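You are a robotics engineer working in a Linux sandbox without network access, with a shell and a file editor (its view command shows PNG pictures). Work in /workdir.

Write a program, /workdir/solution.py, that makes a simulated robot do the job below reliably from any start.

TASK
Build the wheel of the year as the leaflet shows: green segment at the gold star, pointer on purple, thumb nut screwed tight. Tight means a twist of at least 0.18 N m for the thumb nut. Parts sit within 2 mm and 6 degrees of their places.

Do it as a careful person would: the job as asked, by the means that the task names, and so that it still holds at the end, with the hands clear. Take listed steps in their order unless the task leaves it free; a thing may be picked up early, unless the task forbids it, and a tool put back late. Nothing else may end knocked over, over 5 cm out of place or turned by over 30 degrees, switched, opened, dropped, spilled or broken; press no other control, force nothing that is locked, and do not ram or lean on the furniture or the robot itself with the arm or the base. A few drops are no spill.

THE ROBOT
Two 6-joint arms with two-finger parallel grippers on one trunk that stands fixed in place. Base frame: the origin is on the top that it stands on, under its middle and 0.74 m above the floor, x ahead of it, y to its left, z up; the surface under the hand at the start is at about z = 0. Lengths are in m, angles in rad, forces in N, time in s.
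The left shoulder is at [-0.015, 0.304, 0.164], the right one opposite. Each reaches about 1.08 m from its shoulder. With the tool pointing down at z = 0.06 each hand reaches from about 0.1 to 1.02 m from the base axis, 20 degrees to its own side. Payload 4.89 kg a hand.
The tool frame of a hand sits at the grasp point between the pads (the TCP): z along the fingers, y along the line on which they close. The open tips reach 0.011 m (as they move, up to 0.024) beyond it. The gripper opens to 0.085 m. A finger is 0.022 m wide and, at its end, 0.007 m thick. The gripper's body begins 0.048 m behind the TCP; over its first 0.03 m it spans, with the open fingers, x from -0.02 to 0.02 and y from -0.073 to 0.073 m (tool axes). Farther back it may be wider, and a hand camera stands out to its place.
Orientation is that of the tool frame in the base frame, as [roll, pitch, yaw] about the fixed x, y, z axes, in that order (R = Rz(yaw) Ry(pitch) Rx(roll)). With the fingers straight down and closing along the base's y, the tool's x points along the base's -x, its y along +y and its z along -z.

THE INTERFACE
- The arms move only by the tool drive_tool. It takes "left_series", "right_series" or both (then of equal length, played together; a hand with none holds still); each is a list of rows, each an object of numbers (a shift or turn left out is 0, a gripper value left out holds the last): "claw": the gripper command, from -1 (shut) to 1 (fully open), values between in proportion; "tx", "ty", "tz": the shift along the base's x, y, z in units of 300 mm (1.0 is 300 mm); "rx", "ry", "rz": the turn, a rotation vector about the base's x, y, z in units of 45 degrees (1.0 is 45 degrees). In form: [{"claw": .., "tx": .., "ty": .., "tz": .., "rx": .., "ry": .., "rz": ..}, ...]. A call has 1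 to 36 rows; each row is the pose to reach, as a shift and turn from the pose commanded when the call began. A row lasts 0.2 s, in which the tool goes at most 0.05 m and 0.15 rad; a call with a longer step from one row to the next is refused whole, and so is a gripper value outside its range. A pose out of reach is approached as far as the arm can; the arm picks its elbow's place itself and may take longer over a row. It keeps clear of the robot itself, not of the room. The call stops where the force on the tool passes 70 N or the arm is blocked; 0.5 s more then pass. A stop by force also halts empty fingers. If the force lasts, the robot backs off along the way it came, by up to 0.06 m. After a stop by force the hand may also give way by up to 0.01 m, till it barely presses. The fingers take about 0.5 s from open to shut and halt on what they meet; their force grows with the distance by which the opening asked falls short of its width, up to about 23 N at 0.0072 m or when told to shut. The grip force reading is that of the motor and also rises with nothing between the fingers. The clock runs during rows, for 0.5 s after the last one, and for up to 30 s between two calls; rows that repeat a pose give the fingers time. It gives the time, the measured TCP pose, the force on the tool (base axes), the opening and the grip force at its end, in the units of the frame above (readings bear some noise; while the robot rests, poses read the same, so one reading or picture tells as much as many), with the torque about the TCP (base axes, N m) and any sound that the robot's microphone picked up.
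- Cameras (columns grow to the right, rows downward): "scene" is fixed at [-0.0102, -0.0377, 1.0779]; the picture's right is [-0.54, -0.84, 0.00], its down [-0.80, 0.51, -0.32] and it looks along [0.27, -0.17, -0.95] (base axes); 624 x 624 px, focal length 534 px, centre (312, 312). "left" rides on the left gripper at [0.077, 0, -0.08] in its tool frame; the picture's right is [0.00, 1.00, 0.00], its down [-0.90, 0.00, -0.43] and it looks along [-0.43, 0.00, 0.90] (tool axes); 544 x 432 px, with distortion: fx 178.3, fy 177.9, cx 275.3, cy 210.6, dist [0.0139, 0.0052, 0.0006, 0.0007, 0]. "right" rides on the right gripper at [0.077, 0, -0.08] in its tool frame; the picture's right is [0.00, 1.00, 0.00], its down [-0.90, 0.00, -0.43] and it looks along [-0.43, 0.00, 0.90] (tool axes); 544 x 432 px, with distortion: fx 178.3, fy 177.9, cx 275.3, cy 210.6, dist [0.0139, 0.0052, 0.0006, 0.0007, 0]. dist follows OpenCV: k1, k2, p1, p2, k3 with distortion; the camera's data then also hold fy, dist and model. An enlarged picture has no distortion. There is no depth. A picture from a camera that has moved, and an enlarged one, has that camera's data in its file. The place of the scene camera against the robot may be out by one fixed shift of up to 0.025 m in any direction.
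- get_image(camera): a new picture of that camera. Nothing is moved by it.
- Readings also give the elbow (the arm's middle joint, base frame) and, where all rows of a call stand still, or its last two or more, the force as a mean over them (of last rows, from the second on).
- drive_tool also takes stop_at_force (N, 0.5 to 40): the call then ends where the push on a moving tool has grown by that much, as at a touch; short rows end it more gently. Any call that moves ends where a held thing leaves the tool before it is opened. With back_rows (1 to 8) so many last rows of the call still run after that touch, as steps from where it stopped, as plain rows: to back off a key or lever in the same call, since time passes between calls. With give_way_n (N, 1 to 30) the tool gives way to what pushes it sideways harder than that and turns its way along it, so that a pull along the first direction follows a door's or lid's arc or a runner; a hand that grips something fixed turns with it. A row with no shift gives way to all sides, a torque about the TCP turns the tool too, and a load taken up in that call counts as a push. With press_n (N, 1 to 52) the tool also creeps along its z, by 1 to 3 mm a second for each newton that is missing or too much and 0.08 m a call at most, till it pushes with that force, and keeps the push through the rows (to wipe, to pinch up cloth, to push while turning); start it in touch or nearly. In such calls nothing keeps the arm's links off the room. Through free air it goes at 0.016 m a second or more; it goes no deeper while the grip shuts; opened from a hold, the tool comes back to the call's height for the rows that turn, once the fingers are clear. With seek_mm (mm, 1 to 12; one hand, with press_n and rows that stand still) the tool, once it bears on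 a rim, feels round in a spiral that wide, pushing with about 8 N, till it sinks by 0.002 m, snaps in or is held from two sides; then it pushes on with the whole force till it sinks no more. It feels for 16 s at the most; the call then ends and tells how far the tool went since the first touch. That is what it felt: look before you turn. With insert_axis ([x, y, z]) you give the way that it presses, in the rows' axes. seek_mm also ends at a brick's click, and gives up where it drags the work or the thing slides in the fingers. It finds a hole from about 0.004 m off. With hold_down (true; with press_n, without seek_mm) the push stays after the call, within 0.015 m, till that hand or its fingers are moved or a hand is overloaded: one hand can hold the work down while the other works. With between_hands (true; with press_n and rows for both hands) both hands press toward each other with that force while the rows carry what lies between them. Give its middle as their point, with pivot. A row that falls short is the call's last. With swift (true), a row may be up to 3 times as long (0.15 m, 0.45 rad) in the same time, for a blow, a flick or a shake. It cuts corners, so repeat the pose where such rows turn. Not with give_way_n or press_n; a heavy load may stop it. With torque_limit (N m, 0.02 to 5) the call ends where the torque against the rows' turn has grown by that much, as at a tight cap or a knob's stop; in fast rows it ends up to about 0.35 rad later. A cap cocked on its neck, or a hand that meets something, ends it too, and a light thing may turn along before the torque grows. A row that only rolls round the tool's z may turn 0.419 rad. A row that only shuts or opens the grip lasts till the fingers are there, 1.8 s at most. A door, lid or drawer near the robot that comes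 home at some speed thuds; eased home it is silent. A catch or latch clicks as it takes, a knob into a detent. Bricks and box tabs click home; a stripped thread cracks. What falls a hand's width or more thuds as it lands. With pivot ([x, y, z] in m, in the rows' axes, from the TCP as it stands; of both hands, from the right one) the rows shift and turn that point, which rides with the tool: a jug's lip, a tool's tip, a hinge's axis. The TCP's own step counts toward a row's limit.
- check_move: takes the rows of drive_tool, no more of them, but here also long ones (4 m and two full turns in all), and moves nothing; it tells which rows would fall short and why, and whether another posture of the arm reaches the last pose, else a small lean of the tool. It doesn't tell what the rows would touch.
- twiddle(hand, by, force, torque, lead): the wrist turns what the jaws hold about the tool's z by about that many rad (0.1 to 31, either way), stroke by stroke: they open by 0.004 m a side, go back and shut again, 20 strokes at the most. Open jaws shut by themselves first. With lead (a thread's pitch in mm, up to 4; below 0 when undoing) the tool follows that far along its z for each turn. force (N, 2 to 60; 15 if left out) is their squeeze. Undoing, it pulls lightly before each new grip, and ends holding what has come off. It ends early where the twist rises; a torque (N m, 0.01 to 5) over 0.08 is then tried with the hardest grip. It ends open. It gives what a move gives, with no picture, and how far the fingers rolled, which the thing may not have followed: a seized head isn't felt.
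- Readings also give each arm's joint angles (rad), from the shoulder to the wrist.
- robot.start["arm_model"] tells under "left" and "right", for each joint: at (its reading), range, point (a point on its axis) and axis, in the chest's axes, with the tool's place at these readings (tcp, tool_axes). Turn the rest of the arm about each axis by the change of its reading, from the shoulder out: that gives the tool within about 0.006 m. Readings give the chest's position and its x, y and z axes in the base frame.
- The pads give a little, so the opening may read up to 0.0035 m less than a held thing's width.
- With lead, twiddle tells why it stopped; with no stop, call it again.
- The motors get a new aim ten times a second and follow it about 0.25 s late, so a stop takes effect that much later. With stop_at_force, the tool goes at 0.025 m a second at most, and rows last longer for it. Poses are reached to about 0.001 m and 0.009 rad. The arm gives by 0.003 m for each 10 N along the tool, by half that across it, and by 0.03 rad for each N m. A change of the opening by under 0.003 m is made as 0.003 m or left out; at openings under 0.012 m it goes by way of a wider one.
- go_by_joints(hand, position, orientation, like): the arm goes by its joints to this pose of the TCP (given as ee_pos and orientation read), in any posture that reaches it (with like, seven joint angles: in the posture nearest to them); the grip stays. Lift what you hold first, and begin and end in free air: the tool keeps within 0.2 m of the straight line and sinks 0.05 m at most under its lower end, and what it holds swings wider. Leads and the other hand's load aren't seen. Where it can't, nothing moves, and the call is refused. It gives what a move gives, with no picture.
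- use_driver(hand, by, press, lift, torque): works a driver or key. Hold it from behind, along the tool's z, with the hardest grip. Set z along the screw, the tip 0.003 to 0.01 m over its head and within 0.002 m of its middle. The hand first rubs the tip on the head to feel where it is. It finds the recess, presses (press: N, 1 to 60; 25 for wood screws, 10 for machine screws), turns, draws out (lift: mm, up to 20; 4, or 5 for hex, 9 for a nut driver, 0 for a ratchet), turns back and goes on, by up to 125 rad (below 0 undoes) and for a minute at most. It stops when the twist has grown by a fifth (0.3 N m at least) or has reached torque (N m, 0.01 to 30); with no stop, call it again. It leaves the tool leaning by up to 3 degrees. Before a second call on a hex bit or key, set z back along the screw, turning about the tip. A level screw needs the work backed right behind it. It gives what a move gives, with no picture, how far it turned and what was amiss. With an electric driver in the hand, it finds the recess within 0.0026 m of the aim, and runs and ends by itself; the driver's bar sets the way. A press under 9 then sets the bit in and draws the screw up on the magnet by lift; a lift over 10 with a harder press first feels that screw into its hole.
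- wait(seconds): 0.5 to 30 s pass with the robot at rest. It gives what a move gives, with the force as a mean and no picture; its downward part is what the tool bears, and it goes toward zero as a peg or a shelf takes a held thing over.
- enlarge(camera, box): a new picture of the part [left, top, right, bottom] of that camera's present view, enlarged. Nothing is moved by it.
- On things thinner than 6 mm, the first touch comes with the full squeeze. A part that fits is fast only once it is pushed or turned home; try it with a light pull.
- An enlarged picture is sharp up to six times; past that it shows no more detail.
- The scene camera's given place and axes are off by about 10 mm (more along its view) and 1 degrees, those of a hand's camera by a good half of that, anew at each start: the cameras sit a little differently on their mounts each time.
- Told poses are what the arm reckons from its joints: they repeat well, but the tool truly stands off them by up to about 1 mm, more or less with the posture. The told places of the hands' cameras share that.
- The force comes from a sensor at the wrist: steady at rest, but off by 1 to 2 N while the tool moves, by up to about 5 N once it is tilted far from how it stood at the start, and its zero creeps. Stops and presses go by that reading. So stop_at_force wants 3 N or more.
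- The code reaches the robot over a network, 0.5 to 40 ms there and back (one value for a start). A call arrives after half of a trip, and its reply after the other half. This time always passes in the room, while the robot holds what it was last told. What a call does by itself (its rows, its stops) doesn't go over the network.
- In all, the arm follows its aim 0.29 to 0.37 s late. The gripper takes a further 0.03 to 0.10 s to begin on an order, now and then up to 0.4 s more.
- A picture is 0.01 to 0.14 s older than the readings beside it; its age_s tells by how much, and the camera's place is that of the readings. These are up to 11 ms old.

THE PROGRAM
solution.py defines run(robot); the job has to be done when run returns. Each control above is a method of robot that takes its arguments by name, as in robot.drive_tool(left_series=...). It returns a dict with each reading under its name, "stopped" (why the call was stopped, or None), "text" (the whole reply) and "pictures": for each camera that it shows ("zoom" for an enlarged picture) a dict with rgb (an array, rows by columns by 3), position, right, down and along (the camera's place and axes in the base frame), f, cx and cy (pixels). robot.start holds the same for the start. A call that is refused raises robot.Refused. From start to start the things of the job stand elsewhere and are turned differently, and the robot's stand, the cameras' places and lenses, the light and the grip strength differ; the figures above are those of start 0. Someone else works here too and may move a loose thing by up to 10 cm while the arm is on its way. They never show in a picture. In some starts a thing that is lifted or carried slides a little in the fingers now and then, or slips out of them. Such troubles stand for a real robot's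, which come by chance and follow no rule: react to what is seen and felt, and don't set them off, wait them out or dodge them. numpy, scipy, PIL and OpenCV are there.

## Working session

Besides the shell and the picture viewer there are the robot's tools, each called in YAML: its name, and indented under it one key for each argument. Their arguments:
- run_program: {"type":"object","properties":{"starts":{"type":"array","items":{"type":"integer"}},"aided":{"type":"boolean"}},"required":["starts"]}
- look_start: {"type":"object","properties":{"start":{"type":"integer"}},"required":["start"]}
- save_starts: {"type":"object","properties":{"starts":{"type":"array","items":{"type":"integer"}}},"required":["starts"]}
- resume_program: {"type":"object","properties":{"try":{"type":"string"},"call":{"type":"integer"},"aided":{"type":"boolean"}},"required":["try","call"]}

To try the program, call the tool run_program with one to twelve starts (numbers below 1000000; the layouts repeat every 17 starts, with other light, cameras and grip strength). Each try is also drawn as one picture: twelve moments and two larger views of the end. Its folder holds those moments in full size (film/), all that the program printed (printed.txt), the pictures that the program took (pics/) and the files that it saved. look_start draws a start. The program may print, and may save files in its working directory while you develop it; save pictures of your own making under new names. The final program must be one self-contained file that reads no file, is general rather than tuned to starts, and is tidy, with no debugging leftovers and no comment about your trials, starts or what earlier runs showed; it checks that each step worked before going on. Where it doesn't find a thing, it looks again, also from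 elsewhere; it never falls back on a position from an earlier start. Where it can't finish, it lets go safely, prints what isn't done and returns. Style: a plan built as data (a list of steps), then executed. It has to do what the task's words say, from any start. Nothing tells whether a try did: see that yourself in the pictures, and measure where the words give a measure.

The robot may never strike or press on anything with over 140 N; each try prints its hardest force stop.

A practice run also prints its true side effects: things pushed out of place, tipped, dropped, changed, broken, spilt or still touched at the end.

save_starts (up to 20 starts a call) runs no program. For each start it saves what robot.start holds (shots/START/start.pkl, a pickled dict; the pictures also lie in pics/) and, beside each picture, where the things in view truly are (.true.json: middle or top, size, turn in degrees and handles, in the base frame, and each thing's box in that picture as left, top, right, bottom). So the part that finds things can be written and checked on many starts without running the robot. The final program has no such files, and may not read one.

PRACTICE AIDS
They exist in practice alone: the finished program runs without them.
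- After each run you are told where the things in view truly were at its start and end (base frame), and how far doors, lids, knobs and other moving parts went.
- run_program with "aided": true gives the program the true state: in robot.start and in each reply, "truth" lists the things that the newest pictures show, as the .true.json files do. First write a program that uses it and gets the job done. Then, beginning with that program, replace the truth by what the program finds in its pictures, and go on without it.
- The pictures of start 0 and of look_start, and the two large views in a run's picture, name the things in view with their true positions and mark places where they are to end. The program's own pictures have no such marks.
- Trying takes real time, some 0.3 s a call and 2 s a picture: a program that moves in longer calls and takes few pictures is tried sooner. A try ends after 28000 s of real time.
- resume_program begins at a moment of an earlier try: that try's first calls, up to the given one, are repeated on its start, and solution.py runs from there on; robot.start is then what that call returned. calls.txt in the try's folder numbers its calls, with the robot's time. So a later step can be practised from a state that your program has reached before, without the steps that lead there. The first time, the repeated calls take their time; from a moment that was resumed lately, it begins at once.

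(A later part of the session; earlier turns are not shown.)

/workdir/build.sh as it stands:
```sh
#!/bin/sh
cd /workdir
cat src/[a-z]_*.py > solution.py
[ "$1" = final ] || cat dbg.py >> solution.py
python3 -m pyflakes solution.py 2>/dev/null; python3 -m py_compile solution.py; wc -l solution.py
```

```bash
cd /workdir; cat src/f_job.py; cat dbg.py
```

```text
# ---------------------------------------------------------------- the job

ATTEMPTS = 12
CARRY_HEIGHT = 0.048  # of a carried part's underside
# Heights above its seat at which a part is lined up, may first touch, and comes to rest unturned.
HOVER = {SEGMENT: 0.028, POINTER: 0.029, NUT: 0.020}
ENTRY = {SEGMENT: 0.0175, POINTER: 0.012, NUT: 0.0125}
REST = {SEGMENT: 0.0, POINTER: 0.0, NUT: 0.007}
TWIST, PITCH = 0.26, 0.00125
# How far a part is tipped at a time. The pointer is stood on its tip, and topples the rest of the way.
TIPPING = {POINTER_OVER: 1.92, NUT_OVER: np.pi / 2, NUT_ON_SIDE: np.pi / 2}
TURNING_GRIP = (np.pi, 1.0)  # spin and lean

# Where the hands look from, for the left arm: x, y, yaw. The right arm's are mirrored.
LOOKOUTS = ((0.38, 0.04, 0.0), (0.40, 0.38, 1.4), (0.22, -0.25, -1.5))
MORE_LOOKOUTS = ((0.28, 0.22, 2.2), (0.48, 0.25, 0.3), (0.42, 0.55, 0.6), (0.30, -0.34, -0.4), (0.25, 0.0, 2.0))
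# Yaw and offsets from the disc's middle for the pictures that calibrate a camera.
CALIBRATION = ((1.0, 0.02, 0.04, 0.14), (0.3, 0.02, -0.05, 0.11), (-0.4, 0.03, 0.05, 0.12), (-1.0, 0.02, -0.04, 0.15),
               (0.0, 0.02, 0.0, 0.2))


@dataclass
class Load:
    """A part in the fingers, and its pose in the tool frame."""
    part: Part
    hold: np.ndarray


class Builder:
    def __init__(self, robot):
        self.robot = robot
        self.arms = {side: Arm(robot, side) for side in ("left", "right")}
        self.arm = self.arms["left"]
        self.bench = Bench()
        self.grips = {shape: grips_of(shape) for shape in LIES}
        self.grips_used = Counter()
        self.load = None
        self.losses = []  # the places where parts have gone missing

    # ---- getting about

    def get_ready(self):
        for arm in sorted(self.arms.values(), key=lambda arm: abs(arm.pose[1, 3])):
            arm.stand_aside()

    def work_with(self, arm, place=None):
        """Makes room for an arm to work at a place, or anywhere."""
        other = self.arms["right" if arm.side == "left" else "left"]
        if place is None or max(other.sign * pose[1, 3] for pose in (place, self.bench.disc)) > 0.13:
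            if not other.parked and not arm.parked:
                arm.stand_aside()
            other.park()
        other.stand_aside()
        arm.unpark()
        self.arm = arm

    def travel(self, target):
        """Goes to a pose by the lowest, shortest way that is in reach and clear of the clutter."""
        arm, load = self.arm, self.load
        floor = max(CARRY_HEIGHT - (target @ load.hold)[2, 3], 0) + target[2, 3] if load else 0.11
        usual = self.bench.crowding([arm.pose, target]).max()

        def cost(option):
            way, detour = option
            crossing = arm.path(way[1:4]) or [target]
            hits_stud = bool(load) and self.bench.hits_stud([pose @ load.hold for pose in crossing])
            return np.maximum(self.bench.crowding(crossing) - usual, 0).sum() + detour + 100 * hits_stud

        for way, _ in sorted(arm.ways_to(target, floor), key=cost):
            if arm.can_follow(way):
                return arm.follow(way)
        raise OutOfReach(f"the {arm.side} arm has no way to {target[:3, 3].round(2)}")

    def visit(self, poses):
        """Goes to each of the poses that is in reach, and yields there."""
        for pose in poses:
            try:
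                self.travel(pose)
            except OutOfReach:
                continue
            yield pose

    def withdraw(self):
        self.clear_hand()
        self.arm.stand_aside()

    # ---- looking

    def lookouts(self, places):
        return [shift(x, self.arm.sign * y, HIGH) @ turn(z=self.arm.sign * yaw) @ DOWN for x, y, yaw in places]

    def viewpoints(self, place):
        """Poses that show a place from several sides."""
        yaw = heading(self.arm.pose @ DOWN) - 0.5 * self.arm.polar(self.arm.pose)[3]
        poses = [shift(*place[:2, 3]) @ turn(z=yaw + spin) @ shift(0.02, 0, 0.2) @ DOWN
                 for spin in (0.6, -0.6, -1.7, 1.7, 2.8)]
        return [pose if self.bench.crowding([pose])[0] < 0.5 else at_height(pose, HIGH) for pose in poses]

    def sight_disc(self, poses):
        for pose in self.visit(poses + self.lookouts(LOOKOUTS + MORE_LOOKOUTS)):
            below = shift(*apply(pose, (0.05, 0, 0))[:2])
            view = self.arm.look(below, 0.28)
            disc, quality = find_disc(view, below, 0.22)
            if quality > FAIR:
                return view, disc
        raise Setback("the disc is not to be seen")

    def find_disc_again(self):
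        _, disc = self.sight_disc(self.viewpoints(self.bench.disc)[:2])
        self.bench.move_disc(on_table(disc))

    def calibrate(self):
        arm = self.arm
        arm.mount_error = np.eye(4)
        view, disc = self.sight_disc([])
        around = apply(disc, np.c_[circle(DISC_RADIUS + 0.02, count=90), np.zeros(90)])
        arm.table_colour = chroma(np.median(view.colours(around), axis=0))
        sightings = [(view, disc)]
        middle = shift(*disc[:2, 3])
        for _ in self.visit([middle @ turn(z=yaw) @ shift(*offset) @ DOWN for yaw, *offset in CALIBRATION]):
            arm.mount_error, disc = solve_mount(sightings)
            view = arm.look(middle, 0.13)
            seen, quality = find_disc(view, disc, 0.03)
            if quality > SURE and gap(seen, disc) < 0.02 and abs(wrap(heading(seen) - heading(disc))) < 0.1:
                sightings.append((view, seen))
            if len(sightings) == 5:
                break
        if len(sightings) < 4:
            raise Setback(f"too few clear pictures to calibrate the {arm.side} camera")
        arm.mount_error, self.bench.disc = solve_mount(sightings)

    def look_both_ways(self):
        for across in (-0.16, 0.16):
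            centre = shift(*apply(self.arm.pose, (0.04, across, 0))[:2])
            view = self.arm.look(centre, 0.19)
            self.bench.scan(view, centre, 0.24)
            self.bench.map_clutter(view)

    def survey(self, side):
        self.work_with(self.arms[side])
        self.calibrate()
        for _ in self.visit(self.lookouts(LOOKOUTS)):
            self.look_both_ways()

    def look_round(self, shape, place):
        """Looks round a place for a stray part, however it lies. Tells whether there is one."""
        centre, views = shift(*place[:2, 3]), []
        for _ in self.visit(self.viewpoints(centre)):
            views.append(self.arm.look(centre, 0.14))
            if len(views) > 1 and self.bench.scan_for_stray(views, LIES[shape], centre, 0.13):
                return True
        return False

    def search(self, name):
        """Looks over the whole table, then where a part last went missing and on the disc, until it is found."""
        for arm in 2 * sorted(self.arms.values(), key=lambda arm: arm is not self.arm):
            self.work_with(arm)
            for _ in self.visit(self.lookouts(MORE_LOOKOUTS + LOOKOUTS)):
                self.look_both_ways()
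                if self.bench.part(name):
                    return
            for place in (*self.losses[-1:], self.bench.disc):
                if self.look_round(SHAPES[name], place) and self.bench.part(name):
                    return
        raise Impasse(f"the {name} part is not to be seen")

    def find_again(self, part, place):
        """Forgets a part that is not where it was thought to be, and looks for it round a place."""
        self.bench.parts.remove(part)
        self.losses.append(place)
        self.look_round(part.shape, place)

    def check_place(self, part):
        """Sees from close by where a loose part lies and, on the table, which way up. Tells how far off it was."""
        view, before, fits = self.arm.look(part.pose, 0.06), part.pose, []
        for shape in [part.shape] if is_raised(before) else LIES[part.shape]:
            guesses = [before, *candidates(view, shape, before, 0.02, 2, np.radians(np.arange(-20, 21, 5)))]
            fits.append((*best_fit([view], shape, guesses, IN_PLANE, (0.002, 0.004)), shape))
        pose, quality, shape = max(fits, key=lambda result: result[1])
        if quality < SURE:
            self.find_again(part, before)
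            raise Setback("the part was not where it had been seen")
        part.shape = shape
        part.seen(view, pose, quality, close=True)
        return gap(before, pose)

    def is_seated(self, view, shape, seat):
        pose, quality = fit([view], shape, seat, IN_PLANE, 0.002)
        return quality > FAIR and gap(pose, seat) < 0.0018 and np.linalg.norm(rotation_between(seat, pose)) < 0.08

    # ---- handling

    def plan_grip(self, name, part, grips, goal):
        """Brings out an arm that can take the part to its goal, and gives the best grip for that."""
        def strain(arm):
            radius = arm.polar(part.pose @ DOWN)[1]
            return max(radius - 0.85, 0.26 - radius, 0), radius

        def cost(grip):
            poses = [place @ grip.pose for place in (part.pose, goal)]
            rolls = sum(self.arm.polar(pose)[3] ** 2 for pose in poses)
            risk = 0.5 + 1000 * self.bench.obstruction(part, grip) + 2000 * grip.wobble
            uses = 1 + self.grips_used[name, grip.spin, grip.lean]
            return self.bench.crowding(poses).sum() + risk * uses + 10 * grip.lean + 0.02 * rolls

        for arm in sorted(self.arms.values(), key=strain) if grips else ():
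            self.work_with(arm, part.pose)
            for grip in sorted(grips, key=cost):
                poses = [place @ grip.pose for place in (part.pose, goal)]
                if all(arm.can_reach(shift(z=0.065) @ pose, pose) for pose in poses):
                    self.grips_used[name, grip.spin, grip.lean] += 1
                    return grip
        raise OutOfReach(f"neither arm reaches the {name} part")

    def pick(self, name, part, grip):
        arm, shape = self.arm, part.shape
        self.travel(shift(z=0.065) @ part.pose @ grip.pose)
        self.check_place(part)
        for _ in range(3):
            arm.glide(part.pose @ shift(*grip.up * (grip.height + 0.005)) @ grip.pose, opening=grip.opening)
            if self.check_place(part) < 0.003:
                break
        if part.shape is not shape:
            raise Setback(f"from close by, the {name} part lies another way up")
        if self.bench.part(name) is not part:
            raise Setback(f"from close by, this is not the {name} part")
        arm.glide(part.pose @ grip.pose, 0.004, stop_at_force=5)
        if (inverse(part.pose) @ arm.pose - grip.pose)[:3, 3] @ grip.up < grip.height - 0.006:
            arm.set_opening(0)
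            if -0.004 - 8 * grip.wobble < arm.opening - grip.width < 0.004:
                self.load, arm.laden = Load(part, inverse(arm.pose) @ part.pose), True
                arm.glide(shift(z=0.025) @ arm.pose, 0.015)
                return
        part.missed_grips += 1
        self.let_go(grip.opening)
        raise Setback(f"the fingers did not get round the {name} part")

    def fetch(self, name, part):
        """Takes up a part so that it can be seated. One that lies awkwardly is moved out first."""
        def grip_for_seating():
            grips = [grip for grip in self.grips[part.shape]
                     if grip.can_seat and self.bench.obstruction(part, grip) < 0.004 and part.missed_grips < 2]
            return self.plan_grip(name, part, grips, self.bench.seat(name))

        try:
            grip = grip_for_seating()
        except OutOfReach:
            self.move(name, part, self.free_spot(part))
            grip = grip_for_seating()
        self.pick(name, part, grip)

    def move(self, name, part, spot, more_grips=()):
        self.pick(name, part, self.plan_grip(name, part, [*self.grips[part.shape], *more_grips], spot))
        self.set_down(spot)

    def lift_off(self, name, part):
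        """Takes a part off the wheel that it has fallen on. Only on the table is it plain which way up it lies."""
        spot = self.turning_spot(part, Grip(part.shape, *TURNING_GRIP))
        self.move(name, part, spot, pinches_of(part.shape, part.pose))
        self.find_again(part, spot)

    def turning_spot(self, part, grip):
        """A clear spot beside the disc, from which a leaning hand reaches out over the disc."""
        def cost(spot):
            lack = [0.16 - gap(spot, other.pose) for other in self.bench.others(part)]
            lack += [0.3 - np.linalg.norm(spot[:2, 3] - arm.base) for arm in self.arms.values()]
            return self.bench.crowding([spot @ grip.pose])[0] + 100 * max(*lack, 0) + gap(spot, part.pose)

        bearings = np.radians(np.outer((1, -1), np.arange(50, 91, 5))).ravel()
        return min((shift(*self.bench.disc[:2, 3]) @ turn(z=bearing) @ shift(0.3) for bearing in bearings), key=cost)

    def turn_over(self, name, part):
        """Tips a part that lies the wrong way up: the hand takes it leaning far over, and rolls round."""
        shape = part.shape
        grip = Grip(shape, *TURNING_GRIP)
        spot = self.turning_spot(part, grip)
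        self.move(name, part, spot)
        self.work_with(self.arms["left" if heading(spot) > 0 else "right"], spot)
        self.pick(name, part, grip)
        tipped = turn(y=TIPPING[shape]) @ shift(z=-shape.height / 2)
        self.load.hold = self.load.hold @ inverse(tipped) @ shift(z=apply(tipped, shape.corners)[:, 2].min())
        self.set_down(spot @ turn(z=np.pi))
        if shape is NUT_OVER:
            part.shape = NUT_ON_SIDE  # it keeps its heading, so that the next turn goes the same way
        else:
            self.find_again(part, part.pose)

    def free_spot(self, part):
        return self.bench.free_spot(part, [arm.base for arm in self.arms.values()])

    def let_go(self, opening=None):
        arm = self.arm
        self.load, arm.laden = None, False
        arm.set_opening(opening or arm.opening + 0.012)
        arm.glide(shift(z=0.06) @ arm.pose)

    def set_down(self, spot):
        """Puts the held part down at a spot, turned if need be; failing that, right where it is."""
        arm, part, grasp = self.arm, self.load.part, inverse(self.load.hold)
        next(self.visit(shift(z=0.025) @ spot @ turn(z=spin) @ grasp for spin in (0, 1, -1, 2, -2)), None)
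        part.pose, part.missed_grips = on_table(arm.pose @ self.load.hold), 0
        arm.glide(shift(z=-0.001) @ part.pose @ grasp, 0.002, stop_at_force=4)
        self.let_go()

    def clear_hand(self):
        """After a setback: puts a held part down, or finds a dropped one."""
        arm, load = self.arm, self.load
        if not load:
            return
        arm.read(self.robot.wait(seconds=0.5))
        if arm.opening < EMPTY:
            self.let_go(FULL_OPENING)
            self.find_again(load.part, arm.pose)
        else:
            self.set_down(self.free_spot(load.part))

    def measure_hold(self, view):
        """Finds the held part in a picture; it may have slid or tipped in the fingers."""
        load, shape = self.load, self.load.part.shape
        guesses = [shift(z=-slide) @ self.arm.pose @ load.hold @ turn(y=tip)
                   for slide, tip in product((0, 0.004, 0.008), (0, -0.2, 0.2))]
        held, quality = best_fit([view], shape, guesses, FREE if shape is NUT else IN_FINGERS, (0.002, 0.006))
        if quality < SURE:
            raise Setback("the part is not seen in the fingers")
        load.hold = inverse(self.arm.pose) @ held
        return held

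    def hover_pose(self, name):
        return shift(z=HOVER[SHAPES[name]]) @ self.bench.seat(name) @ inverse(self.load.hold)

    def line_up(self, name):
        """Brings the held part exactly above its seat, by seeing both in one picture."""
        arm = self.arm
        for _ in range(5):
            view = arm.look(shift(*(arm.pose[:3, 3] + self.bench.disc[:3, 3]) / 2), 0.1)
            held = self.measure_hold(view)
            if not self.bench.fit_disc(view.without((SHAPES[name], held))):
                self.find_disc_again()
                self.travel(self.hover_pose(name))
                continue
            goal = self.hover_pose(name)
            if gap(arm.pose, goal) < 0.0012 and np.linalg.norm(rotation_between(arm.pose, goal)) < 0.03:
                return
            arm.glide(goal)
        raise Setback(f"the {name} part cannot be lined up with its seat")

    def lower_home(self, name):
        """Lowers the part onto its seat, feeling its way if it catches. Tells whether it got there."""
        arm, shape = self.arm, SHAPES[name]
        home = self.bench.seat(name) @ inverse(self.load.hold)

        def is_home():
            return arm.pose[2, 3] - home[2, 3] < REST[shape] + 0.0028

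        heights = np.r_[ENTRY[shape], np.arange(ENTRY[shape], REST[shape] - 0.004, -0.002)]
        arm.drive([shift(z=z) @ home for z in heights], stop_at_force=5)
        if not is_home():
            arm.drive([arm.pose] * 3, press_n=12, seek_mm=2, insert_axis=[0, 0, -1])
        return is_home()

    def place(self, name):
        self.travel(self.hover_pose(name))
        for _ in range(3):
            self.line_up(name)
            if self.lower_home(name):
                return
            self.arm.glide(at_height(self.arm.pose, self.hover_pose(name)[2, 3]), 0.01)
        raise Setback(f"the {name} part does not go onto its seat")

    def mount(self, name):
        self.clear_hand()
        if not self.bench.part(name):
            self.search(name)
        part = self.bench.part(name)
        if name not in COLOURS and is_raised(part.pose):
            self.lift_off(name, part)
            raise Setback(f"the {name} part lay on the wheel, and has been taken off")
        if part.shape is not SHAPES[name]:
            self.turn_over(name, part)
            raise Setback(f"the {name} part lay the wrong way up, and has been turned")
        self.fetch(name, part)
        self.place(name)
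        if part.shape is NUT:
            self.turn_nut(2 * np.pi)
        self.let_go()
        part.pose = shift(z=max(REST[part.shape] - PITCH, 0)) @ self.bench.seat(name)
        part.mounted = True
        view = self.arm.look(part.pose, 0.06)
        if not self.is_seated(view, part.shape, part.pose) and self.doubtful({name: part.pose}):
            self.find_again(part, part.pose)
            raise Setback(f"the {name} part is not seated")

    # ---- the nut

    def turn_nut(self, angle):
        """Screws the nut down by an angle, or up if below 0. Tells whether it has become tight."""
        reply = self.robot.twiddle(hand=self.arm.side, by=float(angle), force=15, torque=TWIST,
                                   lead=float(1000 * PITCH * np.sign(angle)))
        return "torque asked for" in (self.arm.read(reply)["stopped"] or "")

    def nut_height(self):
        """How far the nut stands above its seat."""
        above = shift(*self.bench.disc[:2, 3], 0.135) @ turn(z=heading(self.arm.pose @ DOWN))
        for _ in self.visit(above @ turn(z=spin) @ DOWN for spin in (0, 1, -1, 2, -2)):
            view = self.arm.look(self.bench.disc, 0.11)
            if not self.bench.fit_disc(view):
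                self.find_disc_again()
                raise Setback("the disc was not where it had been seen")
            seat = self.bench.seat("nut")
            pose, quality = best_fit([view], NUT, [shift(z=z) @ seat for z in (0, 0.003, 0.006)], UP_AND_DOWN, [0.002])
            if quality > FAIR:
                self.bench.part("nut").pose = pose
                return pose[2, 3] - seat[2, 3]
        raise Impasse("the nut is not seen on the stud")

    def work_nut(self, angle):
        """Turns the nut where it stands and lets go. Tells whether it has held the twist twice over."""
        arm = self.arm
        grip = Grip(NUT, heading(arm.pose @ DOWN))
        target = shift(*self.bench.part("nut").pose[:3, 3]) @ shift(z=0.003) @ grip.pose
        arm.glide(shift(z=0.02) @ target, opening=grip.opening)
        arm.glide(target, 0.004, stop_at_force=5)
        tight = self.turn_nut(angle) and self.turn_nut(np.copysign(1.5, angle))
        self.let_go()
        return tight

    def tighten(self):
        height = self.nut_height()
        for _ in range(4):
            tight = self.work_nut(min(2 * np.pi * (height / PITCH + 1), 20))
            height = self.nut_height()
            if tight and height < 0.002:
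                return
            if tight:
                self.work_nut(-2 * np.pi)
                raise Setback("the nut binds before it is down")
        raise Setback("the nut does not become tight")

    # ---- checking

    def doubtful(self, places):
        """The names of those parts that no picture of the wheel shows in their places."""
        places = {name: inverse(self.bench.disc) @ pose for name, pose in places.items()}
        for _ in self.visit(self.viewpoints(self.bench.disc)):
            view = self.arm.look(self.bench.disc, 0.12)
            if not self.bench.fit_disc(view):
                self.find_disc_again()
                continue
            places = {name: pose for name, pose in places.items()
                      if not self.is_seated(view, SHAPES[name], self.bench.disc @ pose)}
            if not places:
                break
        return list(places)

    def inspect(self, *names):
        amiss = self.doubtful({name: self.bench.seat(name) for name in names})
        if amiss and "pointer" not in names:
            for name in amiss:
                if self.bench.part(name):
                    self.bench.part(name).mounted = False
                self.mount(name)
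        if amiss:
            raise Setback("not seen in place: " + ", ".join(amiss))


def carry_out(builder, step, *arguments):
    """Attempts a step until it has worked. Tells whether it has."""
    for _ in range(ATTEMPTS):
        try:
            getattr(builder, step)(*arguments)
            return True
        except (Setback, Impasse, builder.robot.Refused) as trouble:
            print(step, *arguments, "-", trouble)
            if isinstance(trouble, Impasse):
                break
    return False


def run(robot):
    builder = Builder(robot)
    for index, step in enumerate(PLAN):
        if not carry_out(builder, *step):
            carry_out(builder, "withdraw")
            print("Not done:", "; ".join(" ".join(step) for step in PLAN[index:] if step != ("withdraw",)))
            return
    print("The wheel is built: segments and pointer seen in place, thumb nut tight.")


# ======================= development logging
import pickle as _pk, time as _tm, inspect as _ins
_LOG = []; _TR = {}; _T = [0.0]; _F = open("log.txt", "w"); _t0 = _tm.time()
def _p(*a): print(f"{_T[0]:6.1f}", *a, file=_F, flush=True)
def _v6(p): return np.round(np.r_[p[:3, 3] * 1000, np.degrees(Rotation.from_matrix(p[:3, :3]).as_euler("xyz"))], 1).tolist()
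_View, _fit, _run = View, fit, run
class View(_View):
    def __init__(s, picture, arm):
        super().__init__(picture, arm)
        st = [f.function for f in _ins.stack()[2:4]]
        pic = {k: v for k, v in picture.items() if k != "rgb"}
        s.idx = len(_LOG)
        _LOG.append(dict(tag=st[0], side=arm.side, pic=pic, png=cv2.imencode(".png", s.rgb)[1], tool=arm.pose, opening=arm.opening, err=arm.mount_error, table=arm.table_colour, fits=[], t=_T[0], truth={k: v for k, v in _TR.items()}))
def fit(views, shape, guess, leeway, reach=0.004):
    pose, q = _fit(views, shape, guess, leeway, reach); view = views[-1]
    fr = _ins.currentframe().f_back
    while fr.f_code.co_name.startswith("<"): fr = fr.f_back
    if fr.f_code.co_name == "_best_fit0": return pose, q
    who = fr.f_code.co_name
    nm = {SEGMENT: "SEGMENT", POINTER: "POINTER", NUT: "NUT", POINTER_OVER: "POINTER_OVER", NUT_OVER: "NUT_OVER", NUT_ON_SIDE: "NUT_ON_SIDE", DISC: "DISC", RIM: "RIM"}.get(shape, "?")
    if q > 0.5 or who not in ("scan", "find_disc", "scan_for_stray", "fit_anyhow"):
        _LOG[view.idx]["fits"].append((nm, guess, pose, q))
    if who not in ("scan", "find_disc", "scan_for_stray", "fit_anyhow") and not who.startswith("<"):
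        _p(f"  fit#{view.idx} {who} {nm} q={q:.2f}", _v6(pose), "d", _v6(inverse(guess) @ pose))
    return pose, q
_best_fit0 = best_fit
_best_fit0.__code__ = _best_fit0.__code__.replace(co_name="_best_fit0")
def best_fit(views, shape, guesses, leeway, reaches):
    pose, q = _best_fit0(views, shape, guesses, leeway, reaches); view = views[-1]
    who = _ins.currentframe().f_back.f_code.co_name
    nm = {SEGMENT: "SEGMENT", POINTER: "POINTER", NUT: "NUT", POINTER_OVER: "POINTER_OVER", NUT_OVER: "NUT_OVER", NUT_ON_SIDE: "NUT_ON_SIDE", DISC: "DISC", RIM: "RIM"}.get(shape, "?")
    if who == "scan_for_stray" and q > 0.5: _LOG[view.idx]["fits"].append((nm, guesses[0], pose, q))
    if who not in ("scan_for_stray", "fit_anyhow"):
        _LOG[view.idx]["fits"].append((nm, guesses[0], pose, q))
        _p(f"  fit#{view.idx} {who} {nm} q={q:.2f}", _v6(pose), "d", _v6(inverse(guesses[0]) @ pose))
    return pose, q
class _R:
    def __init__(s, r): s._r = r; s.start = r.start; s.Refused = r.Refused
    def __getattr__(s, n):
        f = getattr(s._r, n)
        def g(**k):
            if _tm.time() - _t0 > CAP: raise SystemExit("dev time cap")
            try: o = f(**k)
            except s._r.Refused as e:
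                _p("REFUSED", n, e); raise
            _T[0] = o.get("t", _T[0])
            for t in o.get("truth", []): _TR[t["name"]] = t
            if n == "check_move":
                if "every row" not in o["text"]: _p("  check:", o["text"][:200].replace("\n", " | "))
            elif n != "enlarge":
                h = k.get("hand") or ("left" if "left_series" in k else "right" if "right_series" in k else _B[0].arm.side)
                ex = [l for l in o["text"].split("\n") if not l.startswith(("head pan", "stopped in row", "left_", "right_", "t:", "chest", "left joints", "right joints"))]
                who = [f.function for f in _ins.stack()[1:5] if f.function not in ("drive", "glide", "follow")][:2]
                _p(n[:5], h[0], "/".join(who), len(k.get(h + "_series", [])), np.round(np.array(o[h + "_ee_pos"]) * 1000, 1).tolist(), "w", o[h + "_width"], "F", o[h + "_wrist_force"], "j6", o[h + "_joint angles"][6], (o["stopped"] or "").split("; the commanded")[0], " | ".join(ex)[:700])
            return o
        return g
def _wrap(name):
    f = getattr(Builder, name)
    def g(s, *a):
        _p("==", name, *[x for x in a if isinstance(x, str)], f"real {_tm.time() - _t0:.0f}")
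        _B[0] = s
        try: r = f(s, *a)
        except Exception as e:
            _p("!!", name, repr(e)); raise
        if name == "plan_grip": _p("   grip", s.arm.side, _v6(r.pose @ DOWN), round(r.width, 3), "part", _v6(a[1].pose), np.round(a[1].colour, 2))
        if name == "survey": _p("   mount", _v6(s.arms[a[0]].mount_error), "disc", _v6(s.bench.disc), "missing", [n for n in SHAPES if not s.bench.part(n)], len(s.bench.parts))
        if name == "find_again": _p("   last part", _v6(s.bench.parts[-1].pose), LIES[s.bench.parts[-1].shape].index(s.bench.parts[-1].shape), np.round(list(s.bench.parts[-1].evidence.values()), 2), [(_TR[k]["centre"], _TR[k]["tilt"]) for k in ("pointer", "thumb nut") if k in _TR])
        return r
    setattr(Builder, name, g)
_B = [None]
for _n in ("survey", "mount", "plan_grip", "tighten", "inspect", "search", "find_again", "set_down", "find_disc_again", "turn_over", "lift_off"): _wrap(_n)
CAP = 2700
def run(robot):
    try: _run(_R(robot))
    finally:
        b = _B[0] and _B[0].bench
        _pk.dump(dict(log=_LOG, room=b and b.room.astype(np.float16), parts=b and [(p.pose, p.colour, p.certainty) for p in b.parts]), open("dbg.pkl", "wb"))
        print(f"real {_tm.time() - _t0:.0f} s, {len(_LOG)} views")
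```

```bash
cd /workdir; ./build.sh; tail -8 solution.py; cat summ.py; cat fin.py; ls runs | tail -5
```

```text
1425 solution.py
for _n in ("survey", "mount", "plan_grip", "tighten", "inspect", "search", "find_again", "set_down", "find_disc_again", "turn_over", "lift_off"): _wrap(_n)
CAP = 2700
def run(robot):
    try: _run(_R(robot))
    finally:
        b = _B[0] and _B[0].bench
        _pk.dump(dict(log=_LOG, room=b and b.room.astype(np.float16), parts=b and [(p.pose, p.colour, p.certainty) for p in b.parts]), open("dbg.pkl", "wb"))
        print(f"real {_tm.time() - _t0:.0f} s, {len(_LOG)} views")
import sys,re,glob
for d in sorted(glob.glob(f'/workdir/runs/{sys.argv[1]}*')):
    print('##',d.split('/')[-1]); line=''; minq={}
    for l in open(d+'/log.txt'):
        t=l.split()
        if '== mount' in l or '== tighten' in l or '== inspect' in l: print(line) if line else 0; line=f'{t[0]} {t[3] if t[2]=="mount" else t[2]}:'
        elif '   mount' in l: print(l.strip())
        elif '   grip' in l: m=re.search(r'grip (\w)\w+ \[(.*?)\] (\S+)',l); v=m[2].split(', '); line+=f' {m[1]}(lean {abs(float(v[4])):.0f},w{m[3][2:]})'
        elif 'lower_home' in l: line+=' low%s'%re.search(r'\[.*?, .*?, (.*?)\]',l)[1]
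        elif 'line_up/' in l: line+=' adj'
        elif '== set_down' in l or '== find_' in l or '== search' in l: line+=' '+t[2].upper()
        elif 'left the tool' in l: line+=' SLIP@%s %s'%(t[3],re.search(r'\[.*?\]',l)[0])
        elif 'last part' in l: line+=' found'+re.search(r'\[.*?\]',l)[0]
        elif '!!' in l and t[2]!='plan_grip': line+=' !!'+l.split('(',1)[1][1:45]
        elif 'twidd' in l: line+=' tw(%s,%s)'%(re.search(r'rolled: (\S+)',l)[1],'T' if 'torque asked' in l else '')
        elif 'REFUSED' in l: line+=' '+l[:150]
        if 'fit#' in l:
            q=float(re.search(r'q=(\S+)',l)[1]); k=t[2]
            if k=='nut_height': line+=' h%s'%re.search(r'\[.*?, .*?, (.*?),',l)[1]
            if k=='measure_hold':
                dd=[float(x) for x in re.search(r' d \[(.*?)\]',l)[1].split(',')]
                if max(map(abs,dd[:3]))>2 or max(map(abs,dd[3:]))>3: line+=f' slid{dd}'
            minq.setdefault(k,[]).append(q)
        if 'sound' in l or 'heard' in l or 'thud' in l or 'crack' in l: line+=' SOUND '+l[-80:].strip()
        m=re.search(r' F \[(.*?)\]',l)
        if m and max(abs(float(x)) for x in m[1].split(','))>6: line+=f' F[{m[1]}]@{t[3]}'
    print(line); print('   q:',{k:sorted(v)[:3] for k,v in minq.items()})
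import sys,glob,pickle
for f in sorted(glob.glob(f'/workdir/runs/{sys.argv[1]}*/dbg.pkl')):
    t=pickle.load(open(f,'rb'))['log'][-1]['truth']
    print(f.split('/')[-2],{k[:7]:v['tilt'] for k,v in t.items() if v['tilt']>1 and k!='leaflet'})
023_start74
023_start75
023_start76
023_start78
023_start80
```

run_program:
  starts: [204,205,206,207,208,209,210,211,212]
  aided: true

```text
start 204: the program ran to its end; ended at 678 s after 348 calls; force stops 0; side effects: none; picture: runs/024_start204/film.png
truly, at the start (base frame, m): slate disc middle [0.279, -0.092, 0.027], turned -94.0 degrees; yule segment middle [0.084, -0.174, 0.008], turned -53.0 degrees; imbolc segment middle [0.246, 0.211, 0.008], turned -122.0 degrees; ostara segment middle [0.348, -0.44, 0.008], turned -168.0 degrees; beltane segment middle [0.123, 0.101, 0.008], turned -79.0 degrees; litha segment middle [0.335, 0.099, 0.008], turned -87.0 degrees; lammas segment middle [0.203, -0.441, 0.008], turned -1.0 degrees; mabon segment middle [0.129, 0.217, 0.008], turned 12.0 degrees; samhain segment middle [0.243, -0.291, 0.008], turned -75.0 degrees; pointer middle [0.432, 0.107, 0.005], turned -132.0 degrees; thumb nut middle [0.387, -0.317, 0.009], turned -50.0 degrees; leaflet middle [0.619, -0.031, 0.133], turned -82.0 degrees; pigment bottle middle [0.32, -0.7, 0.061], turned -98.0 degrees; pigment bottle middle [0.4, -0.72, 0.061], turned -90.0 degrees; glitter jar middle [0.46, -0.65, 0.026], turned -90.0 degrees
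truly, at the end (base frame, m): slate disc middle [0.276, -0.093, 0.027], turned -94.0 degrees; yule segment middle [0.353, -0.099, 0.024], turned -94.0 degrees; imbolc segment middle [0.327, -0.152, 0.024], turned -139.0 degrees; ostara segment middle [0.271, -0.17, 0.024], turned 176.0 degrees; beltane segment middle [0.218, -0.144, 0.024], turned 131.0 degrees; litha segment middle [0.2, -0.088, 0.024], turned 86.0 degrees; lammas segment middle [0.226, -0.035, 0.024], turned 41.0 degrees; mabon segment middle [0.282, -0.017, 0.024], turned -4.0 degrees; samhain segment middle [0.335, -0.043, 0.024], turned -49.0 degrees; pointer middle [0.295, -0.077, 0.038], turned -49.0 degrees; thumb nut middle [0.276, -0.093, 0.051], turned -77.0 degrees; journal middle [0.34, 0.491, 0.009], turned -101.0 degrees; glitter jar middle [0.46, -0.65, 0.026], turned -90.0 degrees; pigment bottle middle [0.32, -0.7, 0.061], turned -98.0 degrees
mount white - from close by, this is not the white part
mount blue - the part has slipped from the fingers
mount blue - the part has slipped from the fingers
The wheel is built: segments and pointer seen in place, thumb nut tight.
real 1271 s, 84 views

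start 205: the program ran to its end; ended at 622 s after 290 calls; force stops 0; side effects: none; picture: runs/024_start205/film.png
truly, at the start (base frame, m): slate disc middle [0.259, -0.042, 0.027], turned -94.0 degrees; yule segment middle [0.066, -0.197, 0.008], turned -71.0 degrees; imbolc segment middle [0.398, 0.305, 0.008], turned 57.0 degrees; ostara segment middle [0.416, -0.394, 0.008], turned 6.0 degrees; beltane segment middle [0.169, 0.16, 0.008], turned -100.0 degrees; litha segment middle [0.301, 0.171, 0.008], turned 78.0 degrees; lammas segment middle [0.237, -0.426, 0.008], turned 110.0 degrees; mabon segment middle [0.233, 0.327, 0.008], turned 6.0 degrees; samhain segment middle [0.31, -0.288, 0.008], turned -87.0 degrees; pointer middle [0.508, 0.207, 0.005], turned 115.0 degrees; thumb nut middle [0.391, -0.244, 0.009], turned -105.0 degrees; leaflet middle [0.573, -0.085, 0.133], turned -96.0 degrees; glitter jar middle [0.46, -0.6, 0.026], turned -90.0 degrees; pigment bottle middle [0.4, -0.67, 0.061], turned -90.0 degrees; pigment bottle middle [0.32, -0.65, 0.061], turned -98.0 degrees
truly, at the end (base frame, m): slate disc middle [0.258, -0.043, 0.027], turned -94.0 degrees; yule segment middle [0.335, -0.048, 0.024], turned -94.0 degrees; imbolc segment middle [0.308, -0.101, 0.024], turned -139.0 degrees; ostara segment middle [0.253, -0.119, 0.024], turned 176.0 degrees; beltane segment middle [0.2, -0.093, 0.024], turned 131.0 degrees; litha segment middle [0.181, -0.037, 0.024], turned 86.0 degrees; lammas segment middle [0.208, 0.015, 0.024], turned 41.0 degrees; mabon segment middle [0.263, 0.034, 0.024], turned -4.0 degrees; samhain segment middle [0.316, 0.008, 0.024], turned -49.0 degrees; pointer middle [0.276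, -0.027, 0.038], turned -49.0 degrees; thumb nut middle [0.258, -0.043, 0.051], turned -132.0 degrees; journal middle [0.34, 0.541, 0.009], turned -101.0 degrees; glitter jar middle [0.46, -0.6, 0.026], turned -90.0 degrees; pigment bottle middle [0.32, -0.65, 0.061], turned -98.0 degrees; pigment bottle middle [0.4, -0.67, 0.061], turned -90.0 degrees; leaflet middle [0.573, -0.085, 0.133], turned -96.0 degrees
The wheel is built: segments and pointer seen in place, thumb nut tight.
real 1191 s, 75 views

start 206: the program ran to its end; ended at 646 s after 340 calls; force stops 0; side effects: none; picture: runs/024_start206/film.png
truly, at the start (base frame, m): slate disc middle [0.341, -0.066, 0.027], turned -100.0 degrees; imbolc segment middle [0.355, 0.25, 0.008], turned -179.0 degrees; ostara segment middle [0.418, -0.439, 0.008], turned 117.0 degrees; beltane segment middle [0.142, 0.122, 0.008], turned -103.0 degrees; litha segment middle [0.299, 0.144, 0.008], turned -98.0 degrees; lammas segment middle [0.235, -0.453, 0.008], turned 106.0 degrees; samhain segment middle [0.324, -0.273, 0.008], turned -151.0 degrees; pointer middle [0.471, 0.179, 0.005], turned -145.0 degrees; thumb nut middle [0.478, -0.285, 0.009], turned -129.0 degrees; leaflet middle [0.623, -0.12, 0.133], turned -91.0 degrees; glitter jar middle [0.51, -0.6, 0.026], turned -90.0 degrees; pigment bottle middle [0.37, -0.65, 0.061], turned -98.0 degrees; pigment bottle middle [0.45, -0.67, 0.061], turned -90.0 degrees
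truly, at the end (base frame, m): slate disc middle [0.339, -0.067, 0.027], turned -101.0 degrees; yule segment middle [0.415, -0.081, 0.024], turned -100.0 degrees; imbolc segment middle [0.383, -0.13, 0.024], turned -145.0 degrees; ostara segment middle [0.325, -0.143, 0.024], turned 170.0 degrees; beltane segment middle [0.276, -0.11, 0.024], turned 124.0 degrees; litha segment middle [0.264, -0.053, 0.024], turned 80.0 degrees; lammas segment middle [0.296, -0.004, 0.024], turned 34.0 degrees; mabon segment middle [0.354, 0.009, 0.024], turned -11.0 degrees; samhain segment middle [0.403, -0.023, 0.024], turned -55.0 degrees; pointer middle [0.359, -0.053, 0.038], turned -56.0 degrees; thumb nut middle [0.339, -0.067, 0.051], turned -158.0 degrees; journal middle [0.39, 0.541, 0.009], turned -101.0 degrees; pigment bottle middle [0.37, -0.65, 0.061], turned -98.0 degrees; glitter jar middle [0.51, -0.6, 0.026], turned -90.0 degrees; pigment bottle middle [0.45, -0.67, 0.061], turned -90.0 degrees; leaflet middle [0.623, -0.12, 0.133], turned -91.0 degrees
mount white - from close by, this is not the white part
mount nut - the part was not where it had been seen
The wheel is built: segments and pointer seen in place, thumb nut tight.
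real 1224 s, 79 views

start 207: the program ran to its end; ended at 637 s after 324 calls; force stops 0; side effects: none; picture: runs/024_start207/film.png
truly, at the start (base frame, m): slate disc middle [0.27, 0.055, 0.027], turned -93.0 degrees; yule segment middle [0.223, -0.154, 0.008], turned 68.0 degrees; imbolc segment middle [0.376, 0.364, 0.008], turned -130.0 degrees; ostara segment middle [0.312, -0.263, 0.008], turned 38.0 degrees; beltane segment middle [0.085, 0.235, 0.008], turned 2.0 degrees; litha segment middle [0.332, 0.248, 0.008], turned -93.0 degrees; lammas segment middle [0.022, -0.193, 0.008], turned 30.0 degrees; mabon segment middle [0.171, 0.355, 0.008], turned 94.0 degrees; samhain segment middle [0.387, -0.159, 0.008], turned -80.0 degrees; pointer middle [0.483, 0.283, 0.005], turned -39.0 degrees; thumb nut middle [0.42, -0.262, 0.009], turned -60.0 degrees; leaflet middle [0.629, -0.018, 0.133], turned -106.0 degrees; glitter jar middle [0.51, -0.5, 0.026], turned -90.0 degrees; pigment bottle middle [0.45, -0.57, 0.061], turned -90.0 degrees; pigment bottle middle [0.37, -0.55, 0.061], turned -98.0 degrees
truly, at the end (base frame, m): slate disc middle [0.269, 0.054, 0.027], turned -93.0 degrees; yule segment middle [0.345, 0.049, 0.024], turned -93.0 degrees; imbolc segment middle [0.32, -0.003, 0.024], turned -138.0 degrees; ostara segment middle [0.264, -0.023, 0.024], turned 177.0 degrees; beltane segment middle [0.211, 0.002, 0.024], turned 132.0 degrees; litha segment middle [0.192, 0.058, 0.024], turned 87.0 degrees; lammas segment middle [0.217, 0.111, 0.024], turned 42.0 degrees; mabon segment middle [0.273, 0.131, 0.024], turned -3.0 degrees; samhain segment middle [0.326, 0.105, 0.024], turned -48.0 degrees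; pointer middle [0.287, 0.07, 0.038], turned -48.0 degrees; thumb nut middle [0.269, 0.054, 0.051], turned -79.0 degrees; pigment bottle middle [0.37, -0.55, 0.061], turned -98.0 degrees; pigment bottle middle [0.45, -0.57, 0.061], turned -90.0 degrees; glitter jar middle [0.51, -0.5, 0.026], turned -90.0 degrees; journal middle [0.39, 0.64, 0.009], turned -101.0 degrees
The wheel is built: segments and pointer seen in place, thumb nut tight.
real 1150 s, 72 views

start 208: the program ran to its end; ended at 647 s after 337 calls; force stops 0; side effects: none; picture: runs/024_start208/film.png
truly, at the start (base frame, m): slate disc middle [0.282, -0.014, 0.027], turned -83.0 degrees; yule segment middle [0.17, -0.221, 0.008], turned -83.0 degrees; imbolc segment middle [0.34, 0.427, 0.008], turned 41.0 degrees; ostara segment middle [0.355, -0.343, 0.008], turned 166.0 degrees; beltane segment middle [0.186, 0.19, 0.008], turned -113.0 degrees; litha segment middle [0.337, 0.21, 0.008], turned -5.0 degrees; lammas segment middle [0.242, -0.373, 0.008], turned -44.0 degrees; mabon segment middle [0.08, 0.21, 0.008], turned -94.0 degrees; samhain segment middle [0.297, -0.229, 0.008], turned -5.0 degrees; pointer middle [0.433, 0.22, 0.005], turned -176.0 degrees; thumb nut middle [0.471, -0.239, 0.009], turned 136.0 degrees; leaflet middle [0.599, 0.102, 0.133], turned -87.0 degrees; glitter jar middle [0.51, -0.55, 0.026], turned -90.0 degrees
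truly, at the end (base frame, m): slate disc middle [0.282, -0.015, 0.027], turned -83.0 degrees; yule segment middle [0.358, -0.006, 0.024], turned -83.0 degrees; imbolc segment middle [0.342, -0.063, 0.024], turned -128.0 degrees; ostara segment middle [0.291, -0.091, 0.024], turned -174.0 degrees; beltane segment middle [0.234, -0.075, 0.024], turned 141.0 degrees; litha segment middle [0.205, -0.024, 0.024], turned 97.0 degrees; lammas segment middle [0.222, 0.033, 0.024], turned 52.0 degrees; mabon segment middle [0.273, 0.062, 0.024], turned 6.0 degrees; samhain segment middle [0.33, 0.045, 0.024], turned -38.0 degrees; pointer middle [0.297, 0.005, 0.038], turned -38.0 degrees; thumb nut middle [0.282, -0.015, 0.051], turned 130.0 degrees; pigment bottle middle [0.37, -0.6, 0.061], turned -98.0 degrees; glitter jar middle [0.51, -0.55, 0.026], turned -90.0 degrees; pigment bottle middle [0.45, -0.62, 0.061], turned -90.0 degrees; journal middle [0.39, 0.59, 0.009], turned -101.0 degrees; leaflet middle [0.599, 0.102, 0.133], turned -87.0 degrees
mount red - the part has slipped from the fingers
mount red - the part has slipped from the fingers
mount purple - the part has slipped from the fingers
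The wheel is built: segments and pointer seen in place, thumb nut tight.
real 1240 s, 82 views

start 209: the program ran to its end; ended at 591 s after 294 calls; force stops 0; side effects: none; picture: runs/024_start209/film.png
truly, at the start (base frame, m): slate disc middle [0.335, -0.105, 0.027], turned -87.0 degrees; yule segment middle [0.24, -0.3, 0.008], turned -82.0 degrees; imbolc segment middle [0.285, 0.22, 0.008], turned 8.0 degrees; ostara segment middle [0.233, -0.527, 0.008], turned 82.0 degrees; beltane segment middle [0.167, 0.105, 0.008], turned -105.0 degrees; litha segment middle [0.297, 0.147, 0.008], turned 178.0 degrees; lammas segment middle [0.208, -0.401, 0.008], turned -122.0 degrees; mabon segment middle [0.122, 0.229, 0.008], turned 113.0 degrees; samhain segment middle [0.42, -0.313, 0.008], turned -75.0 degrees; pointer middle [0.452, 0.125, 0.005], turned -155.0 degrees; thumb nut middle [0.385, -0.413, 0.009], turned -157.0 degrees; pigment bottle middle [0.37, -0.7, 0.061], turned -98.0 degrees; pigment bottle middle [0.45, -0.72, 0.061], turned -90.0 degrees; leaflet middle [0.63, -0.135, 0.133], turned -84.0 degrees; glitter jar middle [0.51, -0.65, 0.026], turned -90.0 degrees
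truly, at the end (base frame, m): slate disc middle [0.334, -0.105, 0.027], turned -87.0 degrees; yule segment middle [0.411, -0.101, 0.024], turned -87.0 degrees; imbolc segment middle [0.391, -0.156, 0.024], turned -132.0 degrees; ostara segment middle [0.339, -0.182, 0.024], turned -177.0 degrees; beltane segment middle [0.283, -0.163, 0.024], turned 138.0 degrees; litha segment middle [0.257, -0.109, 0.024], turned 93.0 degrees; lammas segment middle [0.277, -0.054, 0.024], turned 49.0 degrees; mabon segment middle [0.33, -0.028, 0.024], turned 3.0 degrees; samhain segment middle [0.385, -0.048, 0.024], turned -42.0 degrees; pointer middle [0.35, -0.087, 0.038], turned -42.0 degrees; thumb nut middle [0.334, -0.105, 0.051], turned -178.0 degrees; journal middle [0.39, 0.491, 0.009], turned -101.0 degrees; pigment bottle middle [0.37, -0.7, 0.061], turned -98.0 degrees; leaflet middle [0.63, -0.135, 0.133], turned -84.0 degrees; glitter jar middle [0.51, -0.65, 0.026], turned -90.0 degrees
mount white - from close by, this is not the white part
The wheel is built: segments and pointer seen in place, thumb nut tight.
real 1071 s, 74 views

start 210: the program ran to its end; ended at 597 s after 278 calls; force stops 0; side effects: none; picture: runs/024_start210/film.png
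truly, at the start (base frame, m): slate disc middle [0.314, 0.083, 0.027], turned -83.0 degrees; yule segment middle [0.128, -0.148, 0.008], turned 161.0 degrees; imbolc segment middle [0.447, 0.456, 0.008], turned -52.0 degrees; ostara segment middle [0.517, -0.149, 0.008], turned 2.0 degrees; beltane segment middle [0.115, 0.26, 0.008], turned 51.0 degrees; litha segment middle [0.306, 0.292, 0.008], turned -73.0 degrees; lammas segment middle [0.133, -0.291, 0.008], turned -68.0 degrees; mabon segment middle [0.213, 0.389, 0.008], turned 20.0 degrees; samhain segment middle [0.272, -0.144, 0.008], turned 100.0 degrees; pointer middle [0.463, 0.338, 0.005], turned -174.0 degrees; thumb nut middle [0.442, -0.119, 0.009], turned -83.0 degrees; leaflet middle [0.665, 0.141, 0.133], turned -83.0 degrees; glitter jar middle [0.51, -0.45, 0.026], turned -90.0 degrees
truly, at the end (base frame, m): slate disc middle [0.314, 0.082, 0.027], turned -83.0 degrees; yule segment middle [0.39, 0.092, 0.024], turned -84.0 degrees; imbolc segment middle [0.374, 0.035, 0.024], turned -128.0 degrees; ostara segment middle [0.323, 0.006, 0.024], turned -173.0 degrees; beltane segment middle [0.266, 0.021, 0.024], turned 142.0 degrees; litha segment middle [0.237, 0.073, 0.024], turned 97.0 degrees; lammas segment middle [0.253, 0.13, 0.024], turned 52.0 degrees; mabon segment middle [0.305, 0.158, 0.024], turned 7.0 degrees; samhain segment middle [0.361, 0.143, 0.024], turned -38.0 degrees; pointer middle [0.329, 0.102, 0.038], turned -38.0 degrees; thumb nut middle [0.314, 0.082, 0.051], turned -98.0 degrees; pigment bottle middle [0.37, -0.5, 0.061], turned -98.0 degrees; pigment bottle middle [0.45, -0.52, 0.061], turned -90.0 degrees; glitter jar middle [0.51, -0.45, 0.026],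 turned -90.0 degrees
The wheel is built: segments and pointer seen in place, thumb nut tight.
real 1141 s, 70 views

start 211: the program ran to its end; ended at 614 s after 298 calls; force stops 0; side effects: none; picture: runs/024_start211/film.png
truly, at the start (base frame, m): slate disc middle [0.271, 0.01, 0.027], turned -87.0 degrees; yule segment middle [0.195, -0.209, 0.008], turned -82.0 degrees; imbolc segment middle [0.383, 0.314, 0.008], turned 4.0 degrees; ostara segment middle [0.491, -0.299, 0.008], turned 74.0 degrees; beltane segment middle [0.161, 0.213, 0.008], turned 152.0 degrees; litha segment middle [0.455, 0.108, 0.008], turned -70.0 degrees; lammas segment middle [0.177, -0.338, 0.008], turned 30.0 degrees; mabon segment middle [0.139, 0.298, 0.008], turned 6.0 degrees; samhain segment middle [0.359, -0.221, 0.008], turned -106.0 degrees; pointer middle [0.428, 0.215, 0.005], turned 91.0 degrees; thumb nut middle [0.443, -0.164, 0.009], turned 131.0 degrees; leaflet middle [0.641, 0.043, 0.133], turned -84.0 degrees; glitter jar middle [0.51, -0.55, 0.026], turned -90.0 degrees; pigment bottle middle [0.45, -0.62, 0.061], turned -90.0 degrees; pigment bottle middle [0.37, -0.6, 0.061], turned -98.0 degrees
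truly, at the end (base frame, m): slate disc middle [0.271, 0.009, 0.027], turned -87.0 degrees; yule segment middle [0.348, 0.013, 0.024], turned -87.0 degrees; imbolc segment middle [0.328, -0.043, 0.024], turned -132.0 degrees; ostara segment middle [0.275, -0.068, 0.024], turned -177.0 degrees; beltane segment middle [0.219, -0.048, 0.024], turned 138.0 degrees; litha segment middle [0.194, 0.005, 0.024], turned 93.0 degrees; lammas segment middle [0.214, 0.06, 0.024], turned 48.0 degrees; mabon segment middle [0.267, 0.086, 0.024], turned 3.0 degrees; samhain segment middle [0.322, 0.066, 0.024], turned -42.0 degrees; pointer middle [0.287, 0.027, 0.038], turned -42.0 degrees; thumb nut middle [0.271, 0.009, 0.051], turned 107.0 degrees; pigment bottle middle [0.37, -0.6, 0.061], turned -98.0 degrees; glitter jar middle [0.51, -0.55, 0.026], turned -90.0 degrees; pigment bottle middle [0.45, -0.62, 0.061], turned -90.0 degrees; journal middle [0.39, 0.59, 0.009], turned -101.0 degrees
mount white - the part was not where it had been seen
The wheel is built: segments and pointer seen in place, thumb nut tight.
real 1139 s, 73 views

start 212: the program ran to its end; ended at 631 s after 310 calls; force stops 0; side effects: none; picture: runs/024_start212/film.png
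truly, at the start (base frame, m): slate disc middle [0.361, 0.009, 0.027], turned -90.0 degrees; yule segment middle [0.104, -0.155, 0.008], turned -108.0 degrees; imbolc segment middle [0.384, 0.357, 0.008], turned -63.0 degrees; ostara segment middle [0.453, -0.334, 0.008], turned -150.0 degrees; beltane segment middle [0.114, 0.207, 0.008], turned 166.0 degrees; litha segment middle [0.311, 0.235, 0.008], turned -72.0 degrees; lammas segment middle [0.151, -0.31, 0.008], turned -78.0 degrees; mabon segment middle [0.191, 0.43, 0.008], turned -11.0 degrees; samhain segment middle [0.367, -0.198, 0.008], turned -105.0 degrees; pointer middle [0.461, 0.246, 0.005], turned 147.0 degrees; thumb nut middle [0.452, -0.198, 0.009], turned 23.0 degrees; leaflet middle [0.675, 0.03, 0.133], turned -95.0 degrees; glitter jar middle [0.51, -0.55, 0.026], turned -90.0 degrees; pigment bottle middle [0.37, -0.6, 0.061], turned -98.0 degrees; pigment bottle middle [0.45, -0.62, 0.061], turned -90.0 degrees
truly, at the end (base frame, m): slate disc middle [0.36, 0.008, 0.027], turned -90.0 degrees; yule segment middle [0.437, 0.008, 0.024], turned -91.0 degrees; imbolc segment middle [0.414, -0.047, 0.024], turned -135.0 degrees; ostara segment middle [0.36, -0.069, 0.024], turned 179.0 degrees; beltane segment middle [0.306, -0.046, 0.024], turned 135.0 degrees; litha segment middle [0.283, 0.009, 0.024], turned 90.0 degrees; lammas segment middle [0.306, 0.063, 0.024], turned 45.0 degrees; mabon segment middle [0.361, 0.085, 0.024], turned 0.0 degrees; samhain segment middle [0.415, 0.063, 0.024], turned -46.0 degrees; pointer middle [0.378, 0.025, 0.038], turned -46.0 degrees; thumb nut middle [0.36, 0.008, 0.051], turned 1.0 degrees; pigment bottle middle [0.37, -0.6, 0.061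], turned -98.0 degrees; glitter jar middle [0.51, -0.55, 0.026], turned -90.0 degrees; pigment bottle middle [0.45, -0.62, 0.061], turned -90.0 degrees; journal middle [0.39, 0.59, 0.009], turned -101.0 degrees
The wheel is built: segments and pointer seen in place, thumb nut tight.
real 1192 s, 72 views
```

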